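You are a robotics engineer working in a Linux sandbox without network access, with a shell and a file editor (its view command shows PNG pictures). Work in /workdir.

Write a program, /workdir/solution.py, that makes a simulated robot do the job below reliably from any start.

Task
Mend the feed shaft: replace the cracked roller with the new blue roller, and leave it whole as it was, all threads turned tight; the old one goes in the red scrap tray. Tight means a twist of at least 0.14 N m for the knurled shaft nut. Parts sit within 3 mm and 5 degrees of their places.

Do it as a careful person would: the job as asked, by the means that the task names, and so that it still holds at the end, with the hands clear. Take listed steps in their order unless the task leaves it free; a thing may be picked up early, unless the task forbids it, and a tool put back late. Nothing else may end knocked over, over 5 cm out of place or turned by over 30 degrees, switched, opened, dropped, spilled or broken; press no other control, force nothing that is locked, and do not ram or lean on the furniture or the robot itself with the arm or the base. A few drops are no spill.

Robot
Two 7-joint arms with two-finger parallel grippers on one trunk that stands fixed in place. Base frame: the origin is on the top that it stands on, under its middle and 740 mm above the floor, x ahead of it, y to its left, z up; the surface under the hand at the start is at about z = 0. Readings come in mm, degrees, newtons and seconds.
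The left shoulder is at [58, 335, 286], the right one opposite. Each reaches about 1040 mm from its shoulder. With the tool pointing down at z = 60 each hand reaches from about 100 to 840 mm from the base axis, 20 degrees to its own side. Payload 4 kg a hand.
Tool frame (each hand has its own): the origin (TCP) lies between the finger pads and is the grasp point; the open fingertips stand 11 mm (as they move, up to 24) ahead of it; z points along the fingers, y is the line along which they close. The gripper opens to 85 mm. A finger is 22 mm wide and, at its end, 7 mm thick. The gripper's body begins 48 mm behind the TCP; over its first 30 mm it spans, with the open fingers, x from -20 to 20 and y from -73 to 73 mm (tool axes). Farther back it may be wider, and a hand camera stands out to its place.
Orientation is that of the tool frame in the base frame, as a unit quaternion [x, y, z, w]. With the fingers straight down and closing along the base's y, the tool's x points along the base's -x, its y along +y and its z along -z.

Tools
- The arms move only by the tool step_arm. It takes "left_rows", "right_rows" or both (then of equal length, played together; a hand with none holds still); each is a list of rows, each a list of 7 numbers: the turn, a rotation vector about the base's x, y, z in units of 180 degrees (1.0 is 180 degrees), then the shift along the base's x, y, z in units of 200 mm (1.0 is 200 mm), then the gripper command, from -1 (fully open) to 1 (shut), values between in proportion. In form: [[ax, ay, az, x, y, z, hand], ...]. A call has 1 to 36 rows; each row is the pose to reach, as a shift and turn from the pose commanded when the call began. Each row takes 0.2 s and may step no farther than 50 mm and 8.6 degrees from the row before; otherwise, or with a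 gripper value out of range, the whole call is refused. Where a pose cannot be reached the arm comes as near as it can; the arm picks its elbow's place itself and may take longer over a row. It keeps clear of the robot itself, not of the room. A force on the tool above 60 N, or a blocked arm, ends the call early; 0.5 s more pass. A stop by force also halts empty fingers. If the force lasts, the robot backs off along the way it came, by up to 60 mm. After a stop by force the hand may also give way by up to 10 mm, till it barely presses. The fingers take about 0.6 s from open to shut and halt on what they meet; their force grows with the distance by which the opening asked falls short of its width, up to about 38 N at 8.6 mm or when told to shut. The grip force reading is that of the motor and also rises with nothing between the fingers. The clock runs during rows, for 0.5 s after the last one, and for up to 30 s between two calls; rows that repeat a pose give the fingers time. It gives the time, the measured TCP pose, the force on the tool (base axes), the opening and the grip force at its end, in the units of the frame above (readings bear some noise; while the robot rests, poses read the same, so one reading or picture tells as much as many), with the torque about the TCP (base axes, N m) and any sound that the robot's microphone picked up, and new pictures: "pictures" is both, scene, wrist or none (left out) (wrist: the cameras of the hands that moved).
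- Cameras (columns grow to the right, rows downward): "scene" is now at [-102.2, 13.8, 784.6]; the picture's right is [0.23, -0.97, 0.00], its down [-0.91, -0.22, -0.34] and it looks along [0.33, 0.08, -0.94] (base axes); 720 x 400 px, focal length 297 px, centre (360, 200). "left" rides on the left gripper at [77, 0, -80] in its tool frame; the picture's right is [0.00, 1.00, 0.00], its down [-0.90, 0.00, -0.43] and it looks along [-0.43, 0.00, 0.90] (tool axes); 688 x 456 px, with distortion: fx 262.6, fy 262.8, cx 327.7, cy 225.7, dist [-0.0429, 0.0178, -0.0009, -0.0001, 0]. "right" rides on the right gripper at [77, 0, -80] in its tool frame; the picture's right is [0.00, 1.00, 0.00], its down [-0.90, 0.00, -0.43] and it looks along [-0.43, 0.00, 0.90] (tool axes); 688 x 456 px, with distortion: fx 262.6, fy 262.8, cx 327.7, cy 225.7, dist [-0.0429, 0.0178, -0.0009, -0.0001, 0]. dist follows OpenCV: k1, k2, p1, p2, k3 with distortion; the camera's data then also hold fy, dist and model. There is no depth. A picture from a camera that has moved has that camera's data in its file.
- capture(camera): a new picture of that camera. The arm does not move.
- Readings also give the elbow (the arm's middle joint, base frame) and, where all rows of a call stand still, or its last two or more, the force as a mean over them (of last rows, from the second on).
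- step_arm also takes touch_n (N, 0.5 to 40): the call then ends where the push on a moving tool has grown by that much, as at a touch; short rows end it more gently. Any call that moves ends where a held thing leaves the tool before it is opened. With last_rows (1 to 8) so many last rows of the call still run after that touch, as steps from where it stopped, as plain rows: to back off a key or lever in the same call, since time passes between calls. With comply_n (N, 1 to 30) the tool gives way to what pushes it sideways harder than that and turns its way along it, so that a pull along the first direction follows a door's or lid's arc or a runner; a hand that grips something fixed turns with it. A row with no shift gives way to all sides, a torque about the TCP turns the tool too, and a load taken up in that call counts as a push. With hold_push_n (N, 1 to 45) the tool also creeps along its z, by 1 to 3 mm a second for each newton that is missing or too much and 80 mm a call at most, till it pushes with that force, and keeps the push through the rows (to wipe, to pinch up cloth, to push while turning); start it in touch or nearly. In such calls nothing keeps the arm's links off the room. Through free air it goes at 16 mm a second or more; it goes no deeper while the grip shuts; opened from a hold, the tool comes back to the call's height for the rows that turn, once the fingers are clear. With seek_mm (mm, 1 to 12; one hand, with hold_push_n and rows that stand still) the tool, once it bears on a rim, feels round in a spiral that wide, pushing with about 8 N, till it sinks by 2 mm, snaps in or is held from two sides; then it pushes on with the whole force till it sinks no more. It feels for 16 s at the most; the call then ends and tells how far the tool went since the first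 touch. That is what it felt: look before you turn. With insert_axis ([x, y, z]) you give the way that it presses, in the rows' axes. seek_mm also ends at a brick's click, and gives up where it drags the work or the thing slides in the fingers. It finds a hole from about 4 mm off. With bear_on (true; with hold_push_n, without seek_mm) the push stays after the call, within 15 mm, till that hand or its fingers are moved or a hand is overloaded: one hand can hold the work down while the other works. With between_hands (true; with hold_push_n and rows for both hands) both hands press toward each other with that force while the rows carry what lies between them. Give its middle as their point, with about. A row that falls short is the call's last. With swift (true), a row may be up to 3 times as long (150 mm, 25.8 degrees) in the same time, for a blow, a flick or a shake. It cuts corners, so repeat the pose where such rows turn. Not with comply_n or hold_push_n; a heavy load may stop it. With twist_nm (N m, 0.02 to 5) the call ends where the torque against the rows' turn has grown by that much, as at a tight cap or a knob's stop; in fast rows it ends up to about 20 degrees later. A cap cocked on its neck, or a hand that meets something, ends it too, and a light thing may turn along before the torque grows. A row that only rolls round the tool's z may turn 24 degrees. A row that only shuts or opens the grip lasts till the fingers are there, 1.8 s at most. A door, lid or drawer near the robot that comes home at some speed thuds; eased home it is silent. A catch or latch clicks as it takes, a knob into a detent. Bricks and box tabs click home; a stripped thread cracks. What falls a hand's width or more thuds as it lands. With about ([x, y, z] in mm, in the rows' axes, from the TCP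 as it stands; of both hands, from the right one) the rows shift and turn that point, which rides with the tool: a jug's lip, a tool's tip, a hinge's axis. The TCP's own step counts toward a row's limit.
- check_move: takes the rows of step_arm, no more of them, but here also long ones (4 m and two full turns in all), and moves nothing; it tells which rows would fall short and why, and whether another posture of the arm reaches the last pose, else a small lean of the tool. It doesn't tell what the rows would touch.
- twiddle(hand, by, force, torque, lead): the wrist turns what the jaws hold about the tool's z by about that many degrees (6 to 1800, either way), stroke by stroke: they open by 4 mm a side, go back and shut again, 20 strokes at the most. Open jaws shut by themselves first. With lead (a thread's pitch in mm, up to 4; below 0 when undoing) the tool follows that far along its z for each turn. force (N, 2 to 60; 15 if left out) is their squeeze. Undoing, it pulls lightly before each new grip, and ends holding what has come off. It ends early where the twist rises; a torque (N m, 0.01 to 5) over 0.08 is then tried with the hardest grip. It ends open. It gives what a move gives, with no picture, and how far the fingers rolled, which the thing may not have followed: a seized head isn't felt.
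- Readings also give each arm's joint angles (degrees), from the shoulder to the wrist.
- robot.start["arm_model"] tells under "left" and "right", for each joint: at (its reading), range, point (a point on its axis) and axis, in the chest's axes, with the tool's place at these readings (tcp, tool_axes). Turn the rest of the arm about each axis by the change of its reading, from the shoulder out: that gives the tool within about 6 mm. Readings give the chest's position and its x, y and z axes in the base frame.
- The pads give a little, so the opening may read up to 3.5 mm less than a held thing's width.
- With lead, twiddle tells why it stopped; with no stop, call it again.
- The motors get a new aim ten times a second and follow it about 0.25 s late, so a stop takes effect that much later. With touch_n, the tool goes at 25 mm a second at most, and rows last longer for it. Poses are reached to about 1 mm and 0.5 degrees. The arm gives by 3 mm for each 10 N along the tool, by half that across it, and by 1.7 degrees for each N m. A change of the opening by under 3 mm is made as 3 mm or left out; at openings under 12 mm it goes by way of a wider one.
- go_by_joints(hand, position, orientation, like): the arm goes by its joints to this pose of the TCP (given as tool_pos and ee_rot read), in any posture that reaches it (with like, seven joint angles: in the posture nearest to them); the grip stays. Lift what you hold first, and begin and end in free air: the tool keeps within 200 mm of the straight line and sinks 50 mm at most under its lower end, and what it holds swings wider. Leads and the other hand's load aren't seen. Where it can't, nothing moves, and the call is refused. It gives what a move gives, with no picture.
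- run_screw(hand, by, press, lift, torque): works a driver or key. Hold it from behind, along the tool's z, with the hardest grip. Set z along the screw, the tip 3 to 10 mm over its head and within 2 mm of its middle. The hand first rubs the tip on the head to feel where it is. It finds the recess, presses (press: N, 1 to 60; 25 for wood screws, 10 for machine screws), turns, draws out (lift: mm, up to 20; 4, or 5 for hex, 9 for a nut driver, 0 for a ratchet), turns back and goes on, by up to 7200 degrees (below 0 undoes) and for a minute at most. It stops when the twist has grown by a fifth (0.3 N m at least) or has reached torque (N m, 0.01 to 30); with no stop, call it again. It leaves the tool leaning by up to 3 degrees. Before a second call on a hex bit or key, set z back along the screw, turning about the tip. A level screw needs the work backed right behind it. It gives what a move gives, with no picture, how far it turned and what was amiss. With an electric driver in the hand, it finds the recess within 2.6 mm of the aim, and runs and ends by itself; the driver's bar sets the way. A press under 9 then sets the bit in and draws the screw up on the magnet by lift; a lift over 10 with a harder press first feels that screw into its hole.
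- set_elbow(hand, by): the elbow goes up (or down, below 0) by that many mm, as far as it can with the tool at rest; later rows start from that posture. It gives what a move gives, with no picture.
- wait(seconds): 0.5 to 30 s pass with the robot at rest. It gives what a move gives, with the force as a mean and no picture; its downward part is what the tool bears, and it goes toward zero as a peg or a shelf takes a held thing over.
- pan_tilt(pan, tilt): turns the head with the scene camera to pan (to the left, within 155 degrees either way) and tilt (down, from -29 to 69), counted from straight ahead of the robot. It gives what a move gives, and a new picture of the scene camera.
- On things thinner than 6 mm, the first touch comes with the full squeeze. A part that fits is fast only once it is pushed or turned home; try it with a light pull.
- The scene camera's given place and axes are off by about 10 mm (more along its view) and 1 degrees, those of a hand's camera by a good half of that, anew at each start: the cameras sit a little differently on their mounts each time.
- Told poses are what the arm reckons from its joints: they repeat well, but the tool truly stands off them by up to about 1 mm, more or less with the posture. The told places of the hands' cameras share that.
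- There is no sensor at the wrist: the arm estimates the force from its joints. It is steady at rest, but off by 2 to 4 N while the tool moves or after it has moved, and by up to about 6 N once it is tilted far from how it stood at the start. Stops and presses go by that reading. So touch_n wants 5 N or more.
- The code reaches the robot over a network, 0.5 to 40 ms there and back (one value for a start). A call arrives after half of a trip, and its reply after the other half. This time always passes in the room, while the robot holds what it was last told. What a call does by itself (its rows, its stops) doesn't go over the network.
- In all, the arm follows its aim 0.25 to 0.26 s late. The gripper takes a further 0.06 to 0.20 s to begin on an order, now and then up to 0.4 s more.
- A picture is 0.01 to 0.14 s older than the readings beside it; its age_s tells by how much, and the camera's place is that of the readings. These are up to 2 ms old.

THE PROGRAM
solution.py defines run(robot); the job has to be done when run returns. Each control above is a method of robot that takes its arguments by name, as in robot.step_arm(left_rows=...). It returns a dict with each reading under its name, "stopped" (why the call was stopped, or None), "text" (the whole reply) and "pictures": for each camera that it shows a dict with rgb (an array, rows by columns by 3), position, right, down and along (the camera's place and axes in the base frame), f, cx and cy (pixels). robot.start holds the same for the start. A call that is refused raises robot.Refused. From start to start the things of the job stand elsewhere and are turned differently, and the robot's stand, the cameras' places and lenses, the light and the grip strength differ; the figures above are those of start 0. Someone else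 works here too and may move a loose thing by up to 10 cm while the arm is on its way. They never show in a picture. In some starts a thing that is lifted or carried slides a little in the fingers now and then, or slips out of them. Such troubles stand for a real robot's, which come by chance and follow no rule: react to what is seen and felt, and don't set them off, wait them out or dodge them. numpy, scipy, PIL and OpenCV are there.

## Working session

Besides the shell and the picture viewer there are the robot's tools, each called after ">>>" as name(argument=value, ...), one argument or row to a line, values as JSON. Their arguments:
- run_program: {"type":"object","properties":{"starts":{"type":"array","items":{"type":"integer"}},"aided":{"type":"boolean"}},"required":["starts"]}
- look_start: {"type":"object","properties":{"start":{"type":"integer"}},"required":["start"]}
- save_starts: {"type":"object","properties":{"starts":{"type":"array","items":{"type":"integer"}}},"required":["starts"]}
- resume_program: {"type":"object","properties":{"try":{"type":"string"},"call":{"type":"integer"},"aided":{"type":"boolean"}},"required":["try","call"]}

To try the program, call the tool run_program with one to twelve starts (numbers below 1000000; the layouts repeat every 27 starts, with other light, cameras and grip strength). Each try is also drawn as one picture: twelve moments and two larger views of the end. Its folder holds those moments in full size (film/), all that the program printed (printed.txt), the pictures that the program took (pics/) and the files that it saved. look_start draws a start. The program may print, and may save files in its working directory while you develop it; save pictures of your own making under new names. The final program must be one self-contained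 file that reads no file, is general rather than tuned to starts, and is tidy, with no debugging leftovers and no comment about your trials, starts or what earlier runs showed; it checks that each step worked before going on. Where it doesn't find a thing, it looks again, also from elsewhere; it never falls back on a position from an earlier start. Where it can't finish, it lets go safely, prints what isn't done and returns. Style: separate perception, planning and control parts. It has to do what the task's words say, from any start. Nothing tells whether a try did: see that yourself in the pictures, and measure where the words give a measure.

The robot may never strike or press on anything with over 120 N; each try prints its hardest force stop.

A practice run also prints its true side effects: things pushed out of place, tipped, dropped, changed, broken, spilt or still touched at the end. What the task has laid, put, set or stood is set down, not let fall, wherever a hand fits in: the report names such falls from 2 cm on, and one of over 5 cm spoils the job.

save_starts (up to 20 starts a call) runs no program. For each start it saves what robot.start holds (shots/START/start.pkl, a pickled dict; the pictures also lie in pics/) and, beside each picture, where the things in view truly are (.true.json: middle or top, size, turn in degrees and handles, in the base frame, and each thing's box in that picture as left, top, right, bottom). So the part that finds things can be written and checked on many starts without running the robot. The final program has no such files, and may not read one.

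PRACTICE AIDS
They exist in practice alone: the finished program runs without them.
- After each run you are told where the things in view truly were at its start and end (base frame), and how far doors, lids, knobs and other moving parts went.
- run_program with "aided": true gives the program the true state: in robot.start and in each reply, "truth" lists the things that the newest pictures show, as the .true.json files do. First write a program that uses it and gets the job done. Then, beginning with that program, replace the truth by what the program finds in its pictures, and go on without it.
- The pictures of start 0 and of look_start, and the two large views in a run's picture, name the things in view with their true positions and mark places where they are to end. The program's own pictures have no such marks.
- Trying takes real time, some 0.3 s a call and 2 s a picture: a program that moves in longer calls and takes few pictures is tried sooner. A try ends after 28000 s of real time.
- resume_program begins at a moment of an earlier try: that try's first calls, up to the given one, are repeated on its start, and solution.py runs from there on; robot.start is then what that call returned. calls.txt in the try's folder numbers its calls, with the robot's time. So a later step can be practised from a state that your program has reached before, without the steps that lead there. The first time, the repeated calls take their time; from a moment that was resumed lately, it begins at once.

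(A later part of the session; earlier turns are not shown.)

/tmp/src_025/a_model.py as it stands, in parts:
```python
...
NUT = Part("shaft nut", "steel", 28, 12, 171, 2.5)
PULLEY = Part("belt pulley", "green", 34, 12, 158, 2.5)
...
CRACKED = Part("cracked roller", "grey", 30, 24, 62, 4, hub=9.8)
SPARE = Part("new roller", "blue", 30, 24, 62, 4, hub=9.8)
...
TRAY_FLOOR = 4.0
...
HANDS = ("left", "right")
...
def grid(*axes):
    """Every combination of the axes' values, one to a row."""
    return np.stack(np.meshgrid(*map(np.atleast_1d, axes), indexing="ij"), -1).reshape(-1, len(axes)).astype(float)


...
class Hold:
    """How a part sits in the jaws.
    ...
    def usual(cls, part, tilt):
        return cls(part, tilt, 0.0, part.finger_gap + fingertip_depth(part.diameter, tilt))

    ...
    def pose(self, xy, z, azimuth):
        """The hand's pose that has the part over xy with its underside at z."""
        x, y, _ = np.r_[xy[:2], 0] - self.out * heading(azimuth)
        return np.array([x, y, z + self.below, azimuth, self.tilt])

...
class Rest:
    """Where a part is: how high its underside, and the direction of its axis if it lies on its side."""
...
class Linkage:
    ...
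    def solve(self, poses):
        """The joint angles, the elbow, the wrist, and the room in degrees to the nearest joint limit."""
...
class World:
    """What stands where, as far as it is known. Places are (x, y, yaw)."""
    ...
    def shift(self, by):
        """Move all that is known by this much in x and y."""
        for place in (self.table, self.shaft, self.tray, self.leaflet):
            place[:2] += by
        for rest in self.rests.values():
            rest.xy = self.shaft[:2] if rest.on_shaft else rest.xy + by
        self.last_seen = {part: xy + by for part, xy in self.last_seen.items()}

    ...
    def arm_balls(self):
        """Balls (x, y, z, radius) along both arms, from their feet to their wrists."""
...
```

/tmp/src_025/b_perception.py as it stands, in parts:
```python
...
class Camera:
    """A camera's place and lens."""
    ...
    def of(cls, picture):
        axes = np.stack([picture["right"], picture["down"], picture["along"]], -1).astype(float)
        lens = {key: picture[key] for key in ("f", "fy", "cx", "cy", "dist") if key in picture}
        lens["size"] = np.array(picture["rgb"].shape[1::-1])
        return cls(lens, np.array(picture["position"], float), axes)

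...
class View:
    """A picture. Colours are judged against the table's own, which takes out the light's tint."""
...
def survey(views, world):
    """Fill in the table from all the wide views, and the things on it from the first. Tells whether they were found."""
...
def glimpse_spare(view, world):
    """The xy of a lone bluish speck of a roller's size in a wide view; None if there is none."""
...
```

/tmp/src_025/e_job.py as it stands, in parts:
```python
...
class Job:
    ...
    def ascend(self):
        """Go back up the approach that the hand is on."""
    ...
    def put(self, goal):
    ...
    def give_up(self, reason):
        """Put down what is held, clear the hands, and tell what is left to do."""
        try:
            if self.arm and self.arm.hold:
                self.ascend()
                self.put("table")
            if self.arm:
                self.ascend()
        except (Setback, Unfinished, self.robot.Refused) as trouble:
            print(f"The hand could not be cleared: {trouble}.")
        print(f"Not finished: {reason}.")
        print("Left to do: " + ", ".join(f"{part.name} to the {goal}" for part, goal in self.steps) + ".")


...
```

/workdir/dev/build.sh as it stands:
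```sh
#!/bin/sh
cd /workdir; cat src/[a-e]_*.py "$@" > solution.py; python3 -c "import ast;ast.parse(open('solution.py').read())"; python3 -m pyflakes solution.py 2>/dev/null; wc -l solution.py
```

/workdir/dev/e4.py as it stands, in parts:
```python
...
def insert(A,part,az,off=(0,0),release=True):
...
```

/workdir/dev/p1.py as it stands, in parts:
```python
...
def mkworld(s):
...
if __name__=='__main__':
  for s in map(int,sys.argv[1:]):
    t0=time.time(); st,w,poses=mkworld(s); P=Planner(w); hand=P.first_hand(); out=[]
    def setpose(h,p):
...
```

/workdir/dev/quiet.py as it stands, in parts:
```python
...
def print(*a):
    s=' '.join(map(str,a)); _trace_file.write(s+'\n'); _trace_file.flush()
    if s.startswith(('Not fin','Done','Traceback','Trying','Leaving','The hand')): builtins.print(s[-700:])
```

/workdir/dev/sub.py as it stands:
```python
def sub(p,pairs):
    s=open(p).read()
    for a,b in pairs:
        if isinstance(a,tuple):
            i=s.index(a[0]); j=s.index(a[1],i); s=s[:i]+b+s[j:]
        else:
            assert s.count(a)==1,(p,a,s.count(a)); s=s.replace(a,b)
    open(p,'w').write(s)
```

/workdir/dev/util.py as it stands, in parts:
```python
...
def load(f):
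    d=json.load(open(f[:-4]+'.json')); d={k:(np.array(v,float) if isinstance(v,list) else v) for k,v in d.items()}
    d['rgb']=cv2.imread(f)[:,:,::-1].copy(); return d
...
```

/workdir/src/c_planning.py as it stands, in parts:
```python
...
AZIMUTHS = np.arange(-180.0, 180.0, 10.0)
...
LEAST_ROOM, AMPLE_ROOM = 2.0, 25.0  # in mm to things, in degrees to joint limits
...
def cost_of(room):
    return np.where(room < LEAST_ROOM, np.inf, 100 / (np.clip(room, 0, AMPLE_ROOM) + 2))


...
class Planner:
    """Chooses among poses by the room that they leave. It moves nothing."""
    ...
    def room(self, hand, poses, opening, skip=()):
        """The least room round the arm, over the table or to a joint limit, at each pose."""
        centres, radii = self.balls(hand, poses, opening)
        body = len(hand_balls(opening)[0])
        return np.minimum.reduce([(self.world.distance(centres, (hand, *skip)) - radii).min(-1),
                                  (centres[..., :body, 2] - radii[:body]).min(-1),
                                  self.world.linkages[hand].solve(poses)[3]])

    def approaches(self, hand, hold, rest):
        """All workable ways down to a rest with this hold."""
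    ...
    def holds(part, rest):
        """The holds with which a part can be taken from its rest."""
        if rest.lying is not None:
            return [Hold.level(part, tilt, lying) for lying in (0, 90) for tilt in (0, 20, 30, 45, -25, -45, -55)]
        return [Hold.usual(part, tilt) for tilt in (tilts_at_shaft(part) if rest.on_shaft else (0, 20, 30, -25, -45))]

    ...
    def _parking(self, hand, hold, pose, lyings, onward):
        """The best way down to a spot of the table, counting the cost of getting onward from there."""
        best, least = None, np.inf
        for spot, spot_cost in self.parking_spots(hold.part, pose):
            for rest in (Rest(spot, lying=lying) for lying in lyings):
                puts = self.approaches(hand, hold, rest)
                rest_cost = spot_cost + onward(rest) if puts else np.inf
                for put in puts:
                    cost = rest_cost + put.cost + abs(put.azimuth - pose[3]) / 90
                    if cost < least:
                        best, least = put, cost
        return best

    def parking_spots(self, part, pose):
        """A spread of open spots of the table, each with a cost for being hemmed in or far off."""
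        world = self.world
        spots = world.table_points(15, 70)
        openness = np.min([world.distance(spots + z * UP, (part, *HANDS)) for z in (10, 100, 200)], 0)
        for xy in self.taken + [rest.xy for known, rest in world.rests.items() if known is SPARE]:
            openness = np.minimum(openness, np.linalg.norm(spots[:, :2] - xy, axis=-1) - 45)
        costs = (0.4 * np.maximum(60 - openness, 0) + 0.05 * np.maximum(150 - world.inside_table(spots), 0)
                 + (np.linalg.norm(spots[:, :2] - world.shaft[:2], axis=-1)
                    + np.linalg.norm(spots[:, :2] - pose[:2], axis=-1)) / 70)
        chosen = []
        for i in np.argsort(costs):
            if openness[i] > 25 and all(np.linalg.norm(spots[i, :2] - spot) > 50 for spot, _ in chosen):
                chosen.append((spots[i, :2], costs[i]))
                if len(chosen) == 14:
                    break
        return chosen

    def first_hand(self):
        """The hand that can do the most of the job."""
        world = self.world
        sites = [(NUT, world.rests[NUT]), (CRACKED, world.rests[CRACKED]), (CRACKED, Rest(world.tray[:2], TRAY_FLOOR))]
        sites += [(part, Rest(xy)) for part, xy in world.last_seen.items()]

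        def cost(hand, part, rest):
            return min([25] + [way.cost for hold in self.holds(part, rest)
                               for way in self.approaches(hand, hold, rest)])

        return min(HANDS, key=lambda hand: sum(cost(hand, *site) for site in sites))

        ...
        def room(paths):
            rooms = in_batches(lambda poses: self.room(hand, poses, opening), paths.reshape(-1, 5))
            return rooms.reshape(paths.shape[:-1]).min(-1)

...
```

>>> run_program(
  starts=[300,301,302,303,304,305,306,307,308,309,310,311],
)

```text
start 300: the program ran to its end; ended at 655 s after 426 calls; force stops 0; side effects: none; picture: runs/025_start300/film.png
truly, at the start (base frame, mm): drive gear middle [142.0, 143.0, 41.0], turned -84.0 degrees; blue roller middle [208.0, 34.0, 12.0], turned -153.0 degrees; blue roller middle [142.0, 143.0, 132.0], turned -84.0 degrees; belt pulley middle [142.0, 143.0, 164.0], turned -84.0 degrees; knurled shaft nut middle [142.0, 143.0, 177.0], turned -84.0 degrees; cracked roller middle [142.0, 143.0, 74.0], turned -84.0 degrees; feed scrap top [213.0, -141.0, 4.0], turned -84.0 degrees; leaflet middle [444.0, 275.0, 133.0], turned -74.0 degrees; red scrap tray middle [213.0, -141.0, 15.0], turned -84.0 degrees
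truly, at the end (base frame, mm): drive gear middle [142.0, 144.0, 41.0], turned -85.0 degrees; blue roller middle [143.0, 144.0, 74.0], turned -154.0 degrees; blue roller middle [142.0, 143.0, 132.0], turned -99.0 degrees; belt pulley middle [142.0, 143.0, 164.0], turned -78.0 degrees; knurled shaft nut middle [142.0, 143.0, 177.0], turned 16.0 degrees; cracked roller middle [216.0, -138.0, 16.0], turned -85.0 degrees; feed scrap top [213.0, -141.0, 4.0], turned -84.0 degrees; leaflet middle [444.0, 275.0, 133.0], turned -74.0 degrees; red scrap tray middle [213.0, -141.0, 15.0], turned -84.0 degrees
Trying again: the long spacer has slipped from the fingers.
Done: the new roller is on the shaft, the nut is tight, and the cracked roller is in the tray.

start 301: the program ran to its end; ended at 546 s after 360 calls; force stops 0; side effects: none; picture: runs/025_start301/film.png
truly, at the start (base frame, mm): drive gear middle [159.0, 143.0, 41.0], turned -85.0 degrees; short spacer middle [159.0, 143.0, 54.0], turned -85.0 degrees; blue roller middle [170.0, 232.0, 12.0], turned 154.0 degrees; long spacer middle [159.0, 143.0, 103.0], turned -85.0 degrees; blue roller middle [159.0, 143.0, 132.0], turned -85.0 degrees; brass bush middle [159.0, 143.0, 151.0], turned -85.0 degrees; belt pulley middle [159.0, 143.0, 164.0], turned -85.0 degrees; knurled shaft nut middle [159.0, 143.0, 177.0], turned -85.0 degrees; cracked roller middle [159.0, 143.0, 74.0], turned -85.0 degrees; feed scrap top [224.0, -142.0, 4.0], turned -85.0 degrees; leaflet middle [505.0, 61.0, 133.0], turned -85.0 degrees
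truly, at the end (base frame, mm): drive gear middle [159.0, 144.0, 41.0], turned -87.0 degrees; short spacer middle [159.0, 144.0, 54.0], turned -87.0 degrees; blue roller middle [159.0, 144.0, 74.0], turned 153.0 degrees; long spacer middle [159.0, 144.0, 103.0], turned -87.0 degrees; blue roller middle [159.0, 144.0, 132.0], turned -87.0 degrees; brass bush middle [159.0, 144.0, 151.0], turned -88.0 degrees; belt pulley middle [159.0, 143.0, 164.0], turned -85.0 degrees; knurled shaft nut middle [159.0, 143.0, 177.0], turned 0.0 degrees; cracked roller middle [225.0, -137.0, 16.0], turned -91.0 degrees; feed scrap top [224.0, -142.0, 4.0], turned -85.0 degrees; leaflet middle [505.0, 61.0, 133.0], turned -85.0 degrees; red scrap tray middle [224.0, -142.0, 15.0], turned -85.0 degrees
Done: the new roller is on the shaft, the nut is tight, and the cracked roller is in the tray.

start 302: the program ran to its end; ended at 150 s after 85 calls; force stops 0; side effects: vr feed pulley is still touched; picture: runs/025_start302/film.png
truly, at the start (base frame, mm): drive gear middle [141.0, 55.0, 41.0], turned -94.0 degrees; blue roller middle [200.0, 20.0, 12.0], turned -103.0 degrees; blue roller middle [141.0, 55.0, 132.0], turned -94.0 degrees; belt pulley middle [141.0, 55.0, 164.0], turned -94.0 degrees; knurled shaft nut middle [141.0, 55.0, 177.0], turned -94.0 degrees; cracked roller middle [141.0, 55.0, 74.0], turned -94.0 degrees; feed scrap top [141.0, -94.0, 4.0], turned 82.0 degrees; leaflet middle [436.0, 16.0, 133.0], turned -89.0 degrees
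truly, at the end (base frame, mm): drive gear middle [141.0, 55.0, 41.0], turned -94.0 degrees; blue roller middle [200.0, 20.0, 12.0], turned -103.0 degrees; blue roller middle [141.0, 55.0, 132.0], turned -94.0 degrees; brass bush middle [141.0, 55.0, 151.0], turned -94.0 degrees; belt pulley middle [141.0, 55.0, 224.0], turned -94.0 degrees; knurled shaft nut middle [264.0, -100.0, 6.0], turned -23.0 degrees; cracked roller middle [141.0, 55.0, 74.0], turned -94.0 degrees; feed scrap top [141.0, -94.0, 4.0], turned 82.0 degrees; red scrap tray middle [141.0, -94.0, 15.0], turned 82.0 degrees; leaflet middle [436.0, 16.0, 133.0], turned -89.0 degrees
The hand could not be cleared: there is no place to put the belt pulley.
Not finished: there is no place to put the belt pulley.
Left to do: belt pulley to the table, brass bush to the table, upper roller to the table, long spacer to the table, cracked roller to the tray, new roller to the shaft, long spacer to the shaft, upper roller to the shaft, brass bush to the shaft, belt pulley to the shaft, shaft nut to the shaft.

start 303: the program ran to its end; ended at 602 s after 376 calls; force stops 0; side effects: none; picture: runs/025_start303/film.png
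truly, at the start (base frame, mm): drive gear middle [118.0, 84.0, 41.0], turned -86.0 degrees; blue roller middle [172.0, -26.0, 12.0], turned 27.0 degrees; blue roller middle [118.0, 84.0, 132.0], turned -86.0 degrees; belt pulley middle [118.0, 84.0, 164.0], turned -86.0 degrees; knurled shaft nut middle [118.0, 84.0, 177.0], turned -86.0 degrees; cracked roller middle [118.0, 84.0, 74.0], turned -86.0 degrees; feed scrap top [178.0, -202.0, 4.0], turned -86.0 degrees; leaflet middle [427.0, 78.0, 133.0], turned -93.0 degrees
truly, at the end (base frame, mm): drive gear middle [119.0, 85.0, 41.0], turned -86.0 degrees; blue roller middle [119.0, 85.0, 74.0], turned 25.0 degrees; long spacer middle [118.0, 85.0, 103.0], turned -46.0 degrees; blue roller middle [119.0, 84.0, 132.0], turned -86.0 degrees; belt pulley middle [118.0, 85.0, 164.0], turned -96.0 degrees; knurled shaft nut middle [118.0, 84.0, 177.0], turned -21.0 degrees; cracked roller middle [176.0, -203.0, 16.0], turned -68.0 degrees; feed scrap top [178.0, -202.0, 4.0], turned -86.0 degrees; leaflet middle [427.0, 78.0, 133.0], turned -93.0 degrees; red scrap tray middle [178.0, -202.0, 15.0], turned -86.0 degrees
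Done: the new roller is on the shaft, the nut is tight, and the cracked roller is in the tray.

start 304: the program ran to its end; ended at 585 s after 380 calls; force stops 0; side effects: none; picture: runs/025_start304/film.png
truly, at the start (base frame, mm): drive gear middle [143.0, 171.0, 41.0], turned -89.0 degrees; short spacer middle [143.0, 171.0, 54.0], turned -89.0 degrees; blue roller middle [261.0, 171.0, 12.0], turned -4.0 degrees; blue roller middle [143.0, 171.0, 132.0], turned -89.0 degrees; belt pulley middle [143.0, 171.0, 164.0], turned -89.0 degrees; knurled shaft nut middle [143.0, 171.0, 177.0], turned -89.0 degrees; cracked roller middle [143.0, 171.0, 74.0], turned -89.0 degrees; feed scrap top [190.0, -117.0, 4.0], turned -89.0 degrees; leaflet middle [454.0, 162.0, 133.0], turned -92.0 degrees
truly, at the end (base frame, mm): drive gear middle [143.0, 172.0, 41.0], turned -89.0 degrees; short spacer middle [143.0, 172.0, 54.0], turned -89.0 degrees; blue roller middle [143.0, 172.0, 74.0], turned -5.0 degrees; blue roller middle [143.0, 171.0, 132.0], turned -129.0 degrees; belt pulley middle [143.0, 172.0, 164.0], turned -119.0 degrees; knurled shaft nut middle [143.0, 171.0, 177.0], turned -5.0 degrees; cracked roller middle [192.0, -118.0, 16.0], turned -88.0 degrees; feed scrap top [190.0, -117.0, 4.0], turned -89.0 degrees; leaflet middle [454.0, 162.0, 133.0], turned -92.0 degrees; red scrap tray middle [190.0, -117.0, 15.0], turned -89.0 degrees
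Trying again: the new roller is not where it was.
Done: the new roller is on the shaft, the nut is tight, and the cracked roller is in the tray.

start 305: the program ran to its end; ended at 627 s after 388 calls; force stops 0; side effects: none; picture: runs/025_start305/film.png
truly, at the start (base frame, mm): drive gear middle [68.0, 152.0, 41.0], turned -92.0 degrees; blue roller middle [105.0, -15.0, 12.0], turned 24.0 degrees; blue roller middle [68.0, 152.0, 132.0], turned -92.0 degrees; belt pulley middle [68.0, 152.0, 164.0], turned -92.0 degrees; knurled shaft nut middle [68.0, 152.0, 177.0], turned -92.0 degrees; cracked roller middle [68.0, 152.0, 74.0], turned -92.0 degrees; feed scrap top [100.0, -139.0, 4.0], turned -92.0 degrees; leaflet middle [359.0, 31.0, 133.0], turned -110.0 degrees
truly, at the end (base frame, mm): drive gear middle [68.0, 152.0, 41.0], turned -92.0 degrees; blue roller middle [68.0, 152.0, 74.0], turned 25.0 degrees; blue roller middle [68.0, 152.0, 132.0], turned 38.0 degrees; belt pulley middle [68.0, 152.0, 164.0], turned -92.0 degrees; knurled shaft nut middle [68.0, 152.0, 177.0], turned 15.0 degrees; cracked roller middle [103.0, -138.0, 16.0], turned 48.0 degrees; feed scrap top [101.0, -139.0, 4.0], turned -92.0 degrees; leaflet middle [359.0, 31.0, 133.0], turned -110.0 degrees; red scrap tray middle [101.0, -139.0, 15.0], turned -92.0 degrees
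Done: the new roller is on the shaft, the nut is tight, and the cracked roller is in the tray.

start 306: the program ran to its end; ended at 614 s after 410 calls; force stops 0; side effects: none; picture: runs/025_start306/film.png
truly, at the start (base frame, mm): drive gear middle [145.0, 95.0, 41.0], turned -90.0 degrees; blue roller middle [196.0, 165.0, 12.0], turned 51.0 degrees; long spacer middle [145.0, 95.0, 103.0], turned -90.0 degrees; blue roller middle [145.0, 95.0, 132.0], turned -90.0 degrees; belt pulley middle [145.0, 95.0, 164.0], turned -90.0 degrees; knurled shaft nut middle [145.0, 95.0, 177.0], turned -90.0 degrees; cracked roller middle [145.0, 95.0, 74.0], turned -90.0 degrees; feed scrap top [184.0, -195.0, 4.0], turned -90.0 degrees; leaflet middle [466.0, 80.0, 133.0], turned -98.0 degrees
truly, at the end (base frame, mm): drive gear middle [145.0, 96.0, 41.0], turned -87.0 degrees; blue roller middle [145.0, 95.0, 74.0], turned 51.0 degrees; long spacer middle [145.0, 96.0, 103.0], turned 133.0 degrees; blue roller middle [146.0, 95.0, 132.0], turned -89.0 degrees; belt pulley middle [145.0, 96.0, 164.0], turned -94.0 degrees; knurled shaft nut middle [145.0, 95.0, 177.0], turned 28.0 degrees; cracked roller middle [183.0, -191.0, 16.0], turned -87.0 degrees; feed scrap top [184.0, -195.0, 4.0], turned -90.0 degrees; leaflet middle [466.0, 80.0, 133.0], turned -98.0 degrees; red scrap tray middle [184.0, -195.0, 15.0], turned -90.0 degrees
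Trying again: the shaft nut has slipped from the fingers.
Done: the new roller is on the shaft, the nut is tight, and the cracked roller is in the tray.

start 307: the program ran to its end; ended at 574 s after 362 calls; force stops 0; side effects: none; picture: runs/025_start307/film.png
truly, at the start (base frame, mm): drive gear middle [170.0, 152.0, 41.0], turned -92.0 degrees; blue roller middle [116.0, 27.0, 12.0], turned 159.0 degrees; long spacer middle [170.0, 152.0, 103.0], turned -92.0 degrees; blue roller middle [170.0, 152.0, 132.0], turned -92.0 degrees; belt pulley middle [170.0, 152.0, 164.0], turned -92.0 degrees; knurled shaft nut middle [170.0, 152.0, 177.0], turned -92.0 degrees; cracked roller middle [170.0, 152.0, 74.0], turned -92.0 degrees; feed scrap top [201.0, -139.0, 4.0], turned -92.0 degrees; leaflet middle [486.0, 61.0, 133.0], turned -101.0 degrees
truly, at the end (base frame, mm): drive gear middle [170.0, 152.0, 41.0], turned -92.0 degrees; blue roller middle [171.0, 153.0, 74.0], turned 160.0 degrees; blue roller middle [170.0, 152.0, 132.0], turned -82.0 degrees; belt pulley middle [171.0, 152.0, 164.0], turned -61.0 degrees; knurled shaft nut middle [170.0, 152.0, 177.0], turned -13.0 degrees; cracked roller middle [205.0, -135.0, 16.0], turned -92.0 degrees; feed scrap top [201.0, -139.0, 4.0], turned -92.0 degrees; leaflet middle [486.0, 61.0, 133.0], turned -101.0 degrees; red scrap tray middle [201.0, -139.0, 15.0], turned -92.0 degrees
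Done: the new roller is on the shaft, the nut is tight, and the cracked roller is in the tray.

start 308: the program ran to its end; ended at 564 s after 366 calls; force stops 0; side effects: none; picture: runs/025_start308/film.png
truly, at the start (base frame, mm): drive gear middle [184.0, 103.0, 41.0], turned -96.0 degrees; blue roller middle [49.0, -90.0, 12.0], turned -126.0 degrees; long spacer middle [184.0, 103.0, 103.0], turned -96.0 degrees; blue roller middle [184.0, 103.0, 132.0], turned -96.0 degrees; belt pulley middle [184.0, 103.0, 164.0], turned -96.0 degrees; knurled shaft nut middle [184.0, 103.0, 177.0], turned -96.0 degrees; cracked roller middle [184.0, 103.0, 74.0], turned -96.0 degrees; feed scrap top [207.0, -55.0, 4.0], turned -35.0 degrees; leaflet middle [490.0, -59.0, 133.0], turned -110.0 degrees; red scrap tray middle [207.0, -55.0, 15.0], turned -35.0 degrees
truly, at the end (base frame, mm): drive gear middle [184.0, 103.0, 41.0], turned -96.0 degrees; blue roller middle [184.0, 102.0, 74.0], turned -125.0 degrees; long spacer middle [184.0, 103.0, 103.0], turned -109.0 degrees; blue roller middle [184.0, 102.0, 132.0], turned -156.0 degrees; belt pulley middle [184.0, 102.0, 164.0], turned -106.0 degrees; knurled shaft nut middle [184.0, 103.0, 177.0], turned -15.0 degrees; cracked roller middle [207.0, -52.0, 16.0], turned -116.0 degrees; feed scrap top [207.0, -55.0, 4.0], turned -35.0 degrees; red scrap tray middle [207.0, -55.0, 15.0], turned -35.0 degrees; leaflet middle [490.0, -59.0, 133.0], turned -110.0 degrees
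Done: the new roller is on the shaft, the nut is tight, and the cracked roller is in the tray.

start 309: the program ran to its end; ended at 622 s after 379 calls; force stops 0; side effects: none; picture: runs/025_start309/film.png
truly, at the start (base frame, mm): drive gear middle [148.0, 121.0, 41.0], turned -87.0 degrees; blue roller middle [36.0, -89.0, 12.0], turned -78.0 degrees; long spacer middle [148.0, 121.0, 103.0], turned -87.0 degrees; blue roller middle [148.0, 121.0, 132.0], turned -87.0 degrees; belt pulley middle [148.0, 121.0, 164.0], turned -87.0 degrees; knurled shaft nut middle [148.0, 121.0, 177.0], turned -87.0 degrees; cracked roller middle [148.0, 121.0, 74.0], turned -87.0 degrees; feed scrap top [202.0, -167.0, 4.0], turned -87.0 degrees; leaflet middle [430.0, 117.0, 133.0], turned -78.0 degrees
truly, at the end (base frame, mm): drive gear middle [148.0, 121.0, 41.0], turned -85.0 degrees; blue roller middle [148.0, 120.0, 74.0], turned -78.0 degrees; long spacer middle [148.0, 121.0, 103.0], turned -74.0 degrees; blue roller middle [148.0, 121.0, 132.0], turned -77.0 degrees; brass bush middle [148.0, 121.0, 151.0], turned -72.0 degrees; belt pulley middle [148.0, 121.0, 164.0], turned -88.0 degrees; knurled shaft nut middle [148.0, 121.0, 177.0], turned -3.0 degrees; cracked roller middle [201.0, -167.0, 16.0], turned -54.0 degrees; feed scrap top [202.0, -167.0, 4.0], turned -87.0 degrees; leaflet middle [430.0, 117.0, 133.0], turned -78.0 degrees; red scrap tray middle [202.0, -167.0, 15.0], turned -87.0 degrees
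Done: the new roller is on the shaft, the nut is tight, and the cracked roller is in the tray.

start 310: the program ran to its end; ended at 580 s after 384 calls; force stops 0; side effects: none; picture: runs/025_start310/film.png
truly, at the start (base frame, mm): drive gear middle [163.0, 161.0, 41.0], turned -87.0 degrees; blue roller middle [184.0, -13.0, 12.0], turned -123.0 degrees; long spacer middle [163.0, 161.0, 103.0], turned -87.0 degrees; blue roller middle [163.0, 161.0, 132.0], turned -87.0 degrees; belt pulley middle [163.0, 161.0, 164.0], turned -87.0 degrees; knurled shaft nut middle [163.0, 161.0, 177.0], turned -87.0 degrees; cracked roller middle [163.0, 161.0, 74.0], turned -87.0 degrees; feed scrap top [216.0, -127.0, 4.0], turned -87.0 degrees; leaflet middle [421.0, 214.0, 133.0], turned -88.0 degrees
truly, at the end (base frame, mm): drive gear middle [163.0, 161.0, 41.0], turned -87.0 degrees; blue roller middle [163.0, 161.0, 74.0], turned 176.0 degrees; blue roller middle [163.0, 161.0, 132.0], turned -117.0 degrees; belt pulley middle [163.0, 161.0, 164.0], turned -87.0 degrees; knurled shaft nut middle [163.0, 161.0, 177.0], turned 0.0 degrees; cracked roller middle [217.0, -124.0, 16.0], turned -79.0 degrees; feed scrap top [216.0, -127.0, 4.0], turned -87.0 degrees; leaflet middle [421.0, 214.0, 133.0], turned -88.0 degrees; red scrap tray middle [216.0, -127.0, 15.0], turned -87.0 degrees
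Trying again: the shaft nut has slipped from the fingers.
Done: the new roller is on the shaft, the nut is tight, and the cracked roller is in the tray.

start 311: the program ran to its end; ended at 605 s after 421 calls; force stops 0; side effects: none; picture: runs/025_start311/film.png
truly, at the start (base frame, mm): drive gear middle [117.0, 214.0, 41.0], turned -84.0 degrees; blue roller middle [25.0, 106.0, 12.0], turned -76.0 degrees; blue roller middle [117.0, 214.0, 132.0], turned -84.0 degrees; belt pulley middle [117.0, 214.0, 164.0], turned -84.0 degrees; knurled shaft nut middle [117.0, 214.0, 177.0], turned -84.0 degrees; cracked roller middle [117.0, 214.0, 74.0], turned -84.0 degrees; feed scrap top [186.0, -71.0, 4.0], turned -84.0 degrees; leaflet middle [386.0, 370.0, 133.0], turned -85.0 degrees
truly, at the end (base frame, mm): drive gear middle [117.0, 214.0, 41.0], turned -84.0 degrees; blue roller middle [117.0, 214.0, 74.0], turned -85.0 degrees; blue roller middle [117.0, 214.0, 132.0], turned -74.0 degrees; belt pulley middle [117.0, 214.0, 164.0], turned -85.0 degrees; knurled shaft nut middle [117.0, 214.0, 177.0], turned -27.0 degrees; cracked roller middle [186.0, -67.0, 16.0], turned -84.0 degrees; feed scrap top [186.0, -71.0, 4.0], turned -84.0 degrees; leaflet middle [386.0, 370.0, 133.0], turned -85.0 degrees; red scrap tray middle [186.0, -71.0, 15.0], turned -84.0 degrees
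Done: the new roller is on the shaft, the nut is tight, and the cracked roller is in the tray.
```

View /workdir/runs/025_start302/film.png

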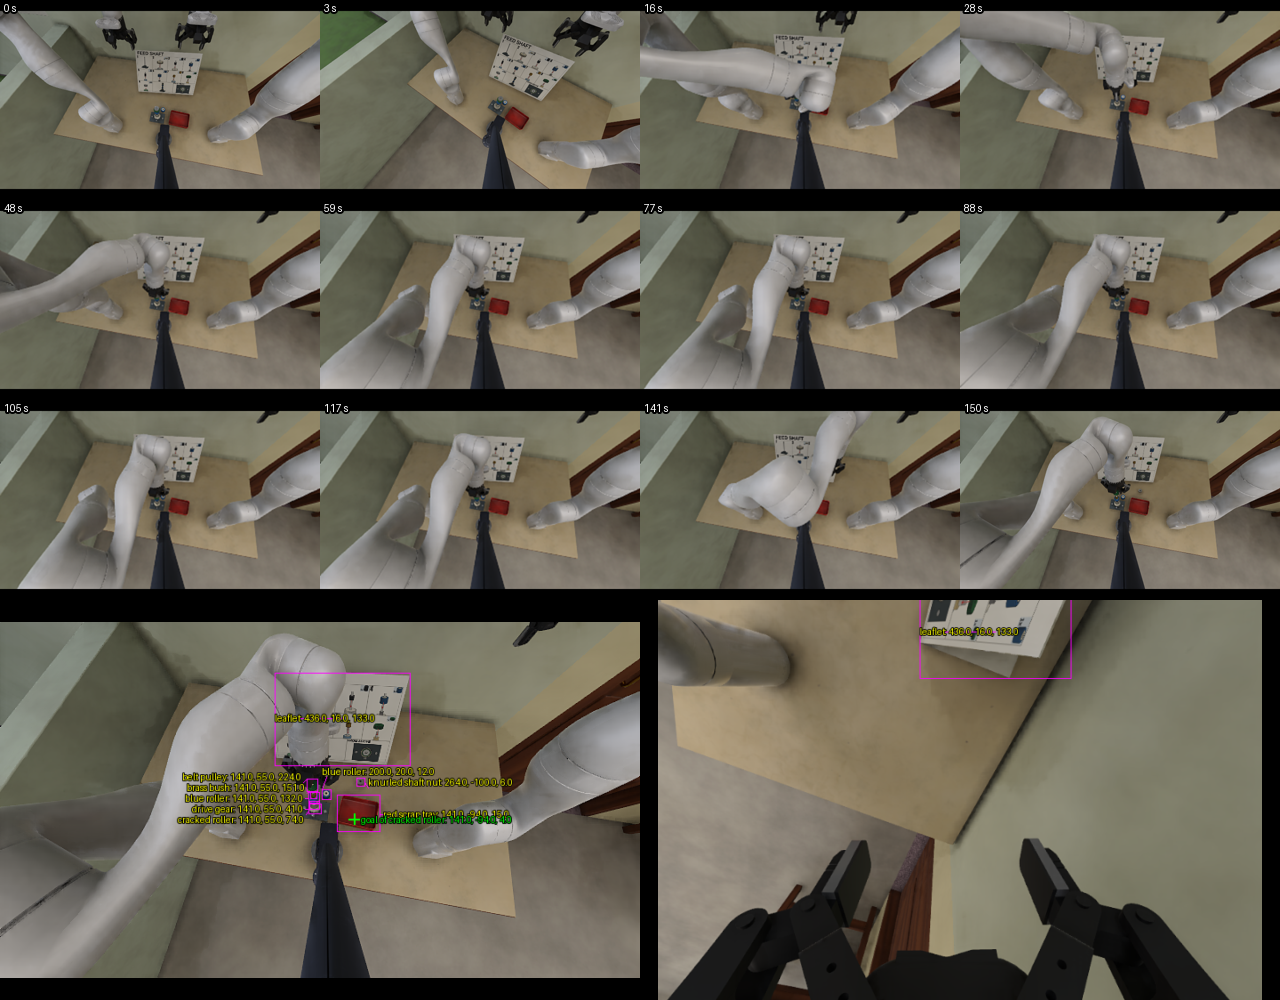

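```bash
cd /workdir; cut -c1-150 runs/025_start302/calls.txt | sed -n '1,30p;60,90p'; ls runs/025_start302 runs/025_start302/pics | head -50; head -12 runs/023_start221/trace.txt | cut -c1-250
```

```text
1 1.3 s pan_tilt
2 2.9 s pan_tilt
3 4.3 s pan_tilt
4 6.5 s check_move
5 9.2 s step_arm
6 9.2 s capture
7 9.9 s check_move
8 11.2 s step_arm
9 11.2 s capture
10 11.3 s check_move
11 12.9 s step_arm
12 12.9 s capture
13 13.0 s check_move
14 15.9 s step_arm
15 15.9 s capture
16 16.0 s check_move
17 18.9 s step_arm
18 18.9 s capture
19 19.0 s check_move
20 21.7 s step_arm
21 21.7 s check_move
22 23.2 s step_arm
23 23.3 s capture
24 24.7 s check_move
25 26.2 s step_arm
26 26.2 s check_move
27 27.5 s step_arm
28 28.6 s step_arm
29 30.2 s step_arm
30 34.2 s step_arm
60 118.2 s step_arm
61 121.1 s step_arm
62 121.8 s step_arm
63 124.8 s step_arm
64 126.3 s step_arm
65 127.4 s step_arm
66 127.6 s check_move
67 129.3 s step_arm
68 129.3 s check_move
69 129.3 s capture
70 131.1 s step_arm
71 133.0 s step_arm
72 134.9 s step_arm
73 136.0 s step_arm
74 137.1 s step_arm
75 138.4 s step_arm
76 138.4 s capture
77 140.8 s step_arm
78 140.9 s check_move
79 142.6 s step_arm
80 142.7 s check_move
81 144.2 s step_arm
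82 145.3 s step_arm
83 146.7 s step_arm
84 148.4 s step_arm
85 149.5 s step_arm
runs/025_start302:
calls.txt
film
film.png
pics
printed.txt
solution.py

runs/025_start302/pics:
000_left.json
000_left.png
000_right.json
000_right.png
000_scene.json
000_scene.png
001_scene.json
001_scene.png
002_scene.json
002_scene.png
003_scene.json
003_scene.png
006_left.json
006_left.png
010_left.json
010_left.png
013_left.json
013_left.png
017_left.json
017_left.png
020_left.json
020_left.png
026_left.json
026_left.png
089_left.json
089_left.png
097_left.json
097_left.png
[3 4s] survey shaft [142.7  63.6  86.7] tray [143.2 -89.6  82.7] leaf [443.3  22.5 -88.6] table [278.   54.7 266. ] spare None hand right
[24 29s] calibrate [1.43, 3.93, -9.58, -0.22, 0.12, -0.24] [141.5  54.5] views 5
[24 29s] measure_shaft shaft [141.5  54.5  85.7] tray [140.  -94.6  81.3] leaf [442.1  13.4 -88.6] table [276.8  45.6 266. ] spare Rest(xy=array([199.8,  19.7]), floor=np.float64(0.0), lying=None, on_shaft=False) hand right
[27 32s] begin right shaft nut [141.5  54.5 181.5  80.    0. ] stroke 70.0 q [ 72.  15.  -7. 101.   2.  64.   0.]
[64 125s] grasp w 27.3 out 0.0 below 10.5 (10.5) ref None
[68 128s] begin right shaft nut [210.4 170.6  10.5 150.    0. ] stroke 0.0 q [ 48.  40. -48.  74.  29.  79.  55.]
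   release at [210.2 171.1   0.1] F [-1.7 -0.3 -0.9]
[76 137s] deliver DONE shaft nut Rest(xy=array([209.8, 171.2]), floor=0.0, lying=None, on_shaft=False)
[80 141s] begin right belt pulley [141.5  54.5 167.9 150.    0. ] stroke 0.0 q [ 40.  23. -52. 100.  20.  67.  52.]
[83 145s] grasp w 33.9 out 0.0 below 9.9 (9.9) ref None
[90 151s] begin right belt pulley [136.6 190.8   9.9 170.    0. ] stroke 0.0 q [ 56.  41. -51.  73.  32.  80.  65.]
   release at [137.2 190.8   0.3] F [-2.  -1.  -1.4]
```

```bash
cd /workdir; cat > /tmp/a.py <<'EOF'
exec(open('/workdir/dev/p1.py').read().split("if __name__")[0])
st,w0,poses=mkworld(5); w=World(w0.linkages); w.arms=w0.arms
ahead=grid(np.arange(100, 300, 10), np.arange(-250, 250, 10), 0); views=[]
for k in (1,2,3):
    p=util.load(f'runs/025_start302/pics/00{k}_scene.png'); views.insert(0,View(p,Camera.of(p),ahead,w.arm_balls()))
print(survey(views,w),w.table,w.shaft,w.tray,w.leaflet,glimpse_spare(views[0],w)); print(w0.table,w0.shaft,w0.leaflet)
P=Planner(w); print(P.first_hand())
for h in HANDS:
    print(h,[min([25]+[way.cost for hold in P.holds(part,rest) for way in P.approaches(h,hold,rest)]) for part,rest in [(NUT, w.rests[NUT]), (CRACKED, w.rests[CRACKED]), (CRACKED, Rest(w.tray[:2], TRAY_FLOOR))]])
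w.shift(w0.shaft[:2]-w.shaft[:2]); w.rests[SPARE]=w0.rests[SPARE]; w.rests[NUT]=Rest(np.array([264.,-100])); del w.rests[PULLEY]
for spot,c in P.parking_spots(PULLEY,np.r_[w.shaft[:2],229,0,0]):
    ends=np.array([Hold.usual(PULLEY,0).pose(spot,0,a) for a in AZIMUTHS])
    print(spot,round(c,1),len(P.approaches('left',Hold.usual(PULLEY,0),Rest(spot))),P.room('left',ends,48,('right',)).max(),P.room('left',ends+[0,0,220,0,0],48,('right',)).max(),w.linkages['left'].solve(ends+[0,0,220,0,0])[3].max())
EOF
python3 /tmp/a.py
```

```text
True [289.33  61.33 264.  ] [164.93  50.69  84.67] [ 163.95 -104.07   81.67] [470.11  20.66 -88.89] None
[262.7   46.49 -94.  ] [141.  55. -94.] [436.  16. -89.]
left
left [np.float64(4.155229550491946), np.float64(4.953703703703704), np.float64(6.61947793372338)]
right [np.float64(3.6219078919213494), np.float64(4.953703703703704), np.float64(7.28179202976716)]
[155.47 167.7 ] 3.2 0 -60.0 15.658600691955684 15.658600691955684
[ 79.31 160.62] 3.5 0 -60.0 13.83836975009038 13.83836975009038
[241.84 128.45] 3.6 0 -10.325775892677157 25.69977975930378 25.69977975930378
[216.71 176.34] 4.1 0 -18.50597020576154 19.1382760999944 19.1382760999944
[ 43.21 104.08] 4.1 0 -17.314868315199547 19.961060787696084 19.961060787696084
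[283.46  93.91] 4.2 0 -3.0023949294070214 33.377807937222315 33.377807937222315
[113.85 202.24] 4.3 0 -60.0 9.65775510804346 9.65775510804346
[161.74 227.37] 5.0 0 -60.0 11.138717424180058 11.138717424180058
[276.38 170.07] 5.1 0 -10.667121885907571 25.382958558807147 25.382958558807147
[251.25 217.96] 5.6 0 -18.122046214568755 19.398662671458638 19.398662671458638
[209.63 252.5 ] 6.0 0 -60.0 13.660139430081585 13.660139430081585
[ 54.18 208.51] 6.0 0 -60.0 5.387291065132544 5.387291065132544
[168.01 287.04] 6.7 0 -60.0 4.084650877360321 4.084650877360321
[ 18.07 151.97] 7.0 0 -60.0 15.083882469539958 15.083882469539958
```

```bash
cd /workdir; cat > /tmp/e.py <<'EOF'
import sys; sys.path.insert(0,'dev')
from sub import sub
sub('src/c_planning.py',[
('''        for spot, spot_cost in self.parking_spots(hold.part, pose):
''','''        for spot, spot_cost in self.parking_spots(hold.part, pose):
            if spot_cost + 2 * cost_of(AMPLE_ROOM) > least:
                break
'''),
('"""A spread of open spots of the table, each with a cost for being hemmed in or far off."""','"""A spread of open spots of the table, the best first, each with a cost for being hemmed in or far off."""'),
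(('        chosen = []\n        for i in np.argsort(costs):','    def first_hand'),'''        open_spots = openness > 25
        for i in np.argsort(costs):
            if open_spots[i]:
                open_spots &= np.linalg.norm(spots - spots[i], axis=-1) > 40
                yield spots[i, :2], costs[i]

''')])
EOF
python3 /tmp/e.py; sed -e 's/for s in map(int,sys.argv\[1:\]):/for s,h0 in product(map(int,sys.argv[1:]),HANDS):/' -e 's/P=Planner(w); hand=P.first_hand(); out=\[\]/rng=np.random.default_rng(); w.leaflet+=rng.normal(0,[8,8,1]); w.table+=rng.normal(0,[15,15,1.5]); w.tray+=rng.normal(0,[3,3,1]); P=Planner(w); hand=h0; out=[]/' dev/p1.py > dev/p5.py; (python3 dev/p5.py $(seq 0 13) > /tmp/o1.txt 2>&1 & python3 dev/p5.py $(seq 14 26) > /tmp/o2.txt 2>&1; wait); cat /tmp/o1.txt /tmp/o2.txt | awk '{n=gsub(/\|/,"|"); p=gsub(/park/,"park"); print $1,$2,n+1-p,p, ($0~/NO/?"NO":"")}' | tr '\n' ';'; grep -h -E '^5 ' /tmp/o1.txt; grep -h NO /tmp/o1.txt /tmp/o2.txt
```

```text
0 5s 12 2 ;0 5s 13 1 ;1 6s 12 1 ;1 5s 12 1 ;2 6s 12 4 ;2 5s 12 1 ;3 4s 12 1 ;3 4s 12 1 ;4 5s 12 2 ;4 5s 12 3 ;5 4s 12 1 ;5 4s 12 5 ;6 6s 12 1 ;6 4s 12 2 ;7 5s 12 2 ;7 5s 12 1 ;8 4s 12 2 ;8 5s 12 6 ;9 5s 12 2 ;9 5s 12 2 ;10 5s 12 1 ;10 5s 12 1 ;11 6s 12 2 ;11 5s 12 8 ;12 4s 12 1 ;12 5s 12 4 ;13 4s 12 1 ;13 4s 12 4 ;14 4s 12 2 ;14 4s 12 1 ;15 4s 12 1 ;15 5s 12 1 ;16 9s 12 1 ;16 7s 12 1 ;17 6s 12 6 ;17 5s 12 7 ;18 5s 12 3 ;18 6s 12 5 ;19 4s 12 2 ;19 5s 12 1 ;20 4s 12 3 ;20 4s 12 3 ;21 5s 12 1 ;21 5s 12 1 ;22 5s 12 1 ;22 4s 12 2 ;23 4s 12 2 ;23 5s 12 2 ;24 7s 12 3 ;24 4s 12 2 ;25 6s 12 2 ;25 9s 12 2 ;26 4s 12 1 ;26 4s 12 1 ;5 4s [park right [ 223. -493.  330.   65.    0.] legs1] | nut:l-150/0 r22 ±70>l-150/0 r22@[ 245. -154.] | pul:l-150/0 r20>l-180/0 r25@[ 210. -227.] | bus:l-180/0 r19>l-180/0 r32@[ 286.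 -217.] | rol:l-140/20 r25>l-140/20 r27@[267. -65.] | spa:l-80/30 r26>l-80/30 r30@[235. 132.] | rol:l-10/30 r28>l-10/30 r15 | rol:l-10/30 r16>l-10/30 r28 | spa:l-60/30 r29>l-60/30 r27 | rol:l-90/20 r25>l-90/20 r34 | bus:l-130/0 r30>l-130/0 r19 | pul:l-120/0 r26>l-120/0 r20 | nut:l-130/0 r22>l-130/0 r22 ±70
5 4s [park left [458. 560. 330. -80.   0.] legs1] | nut:r150/0 r36 ±70>r150/0 r22@[201. 170.] | pul:r150/0 r33>r150/0 r21@[126. 176.] | bus:r150/0 r31>r150/0 r25@[276. 165.] | [park left [272. 542. 330. -65.   0.] legs1] | rol:r150/0 r27>r150/0 r33@[252. 242.] | [park left [329. 599. 330. -65.   0.] legs1] | spa:r130/30 r24>r20/30 r28 via@[ 49. 152.] | rol:r0/30 r38>r-0/30 r13 | rol:r-0/30 r16>r0/30 r38 | spa:r0/30 r32>r0/30 r38 | [park left [175. 529. 330. -50.   0.] legs1] | rol:r0/0 r28>r0/0 r27 | bus:r-40/0 r25>r-40/0 r31 | [park left [458. 560. 330. -80.   0.] legs1] | pul:r-40/0 r21>r-40/0 r33 | nut:r10/0 r22>r10/0 r36 ±70
```

```bash
cd /workdir; cat > /tmp/e.py <<'EOF'
import sys; sys.path.insert(0,'dev')
from sub import sub
sub('src/e_job.py',[
(('''        try:
            if self.arm and self.arm.hold:''','        print(f"Not finished'),'''        for _ in range(4 if self.arm else 0):
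            try:
                self.ascend()
                if self.arm.hold is None:
                    break
                self.put("table")
                self.ascend()
            except (Setback, Unfinished, self.robot.Refused) as trouble:
                print(f"Trouble in clearing the hand: {trouble}.")
''')])
EOF
python3 /tmp/e.py; tail -36 src/e_job.py; dev/build.sh; python3 dev/lint.py; awk 'length>120' solution.py
```

```text
            self.turn_nut(-2.5, 0)
            if arm.twist - slack > AIMED_TWIST:
                break
        held = arm.twist
        arm.jaws(way.hold.opening)
        return held - arm.twist

    # ---- ending ----

    def withdraw(self):
        self.ascend()
        self.arm.shift(50 * UP, 30)

    def give_up(self, reason):
        """Put down what is held, clear the hands, and tell what is left to do."""
        for _ in range(4 if self.arm else 0):
            try:
                self.ascend()
                if self.arm.hold is None:
                    break
                self.put("table")
                self.ascend()
            except (Setback, Unfinished, self.robot.Refused) as trouble:
                print(f"Trouble in clearing the hand: {trouble}.")
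        print(f"Not finished: {reason}.")
        print("Left to do: " + ", ".join(f"{part.name} to the {goal}" for part, goal in self.steps) + ".")


def run(robot):
    job = Job(robot)
    try:
        job.run()
    except (Setback, Unfinished, robot.Refused) as reason:
        job.give_up(reason)
    else:
        print("Done: the new roller is on the shaft, the nut is tight, and the cracked roller is in the tray.")
1990 solution.py
unused: ['_', '__init__']
undefined: []
```

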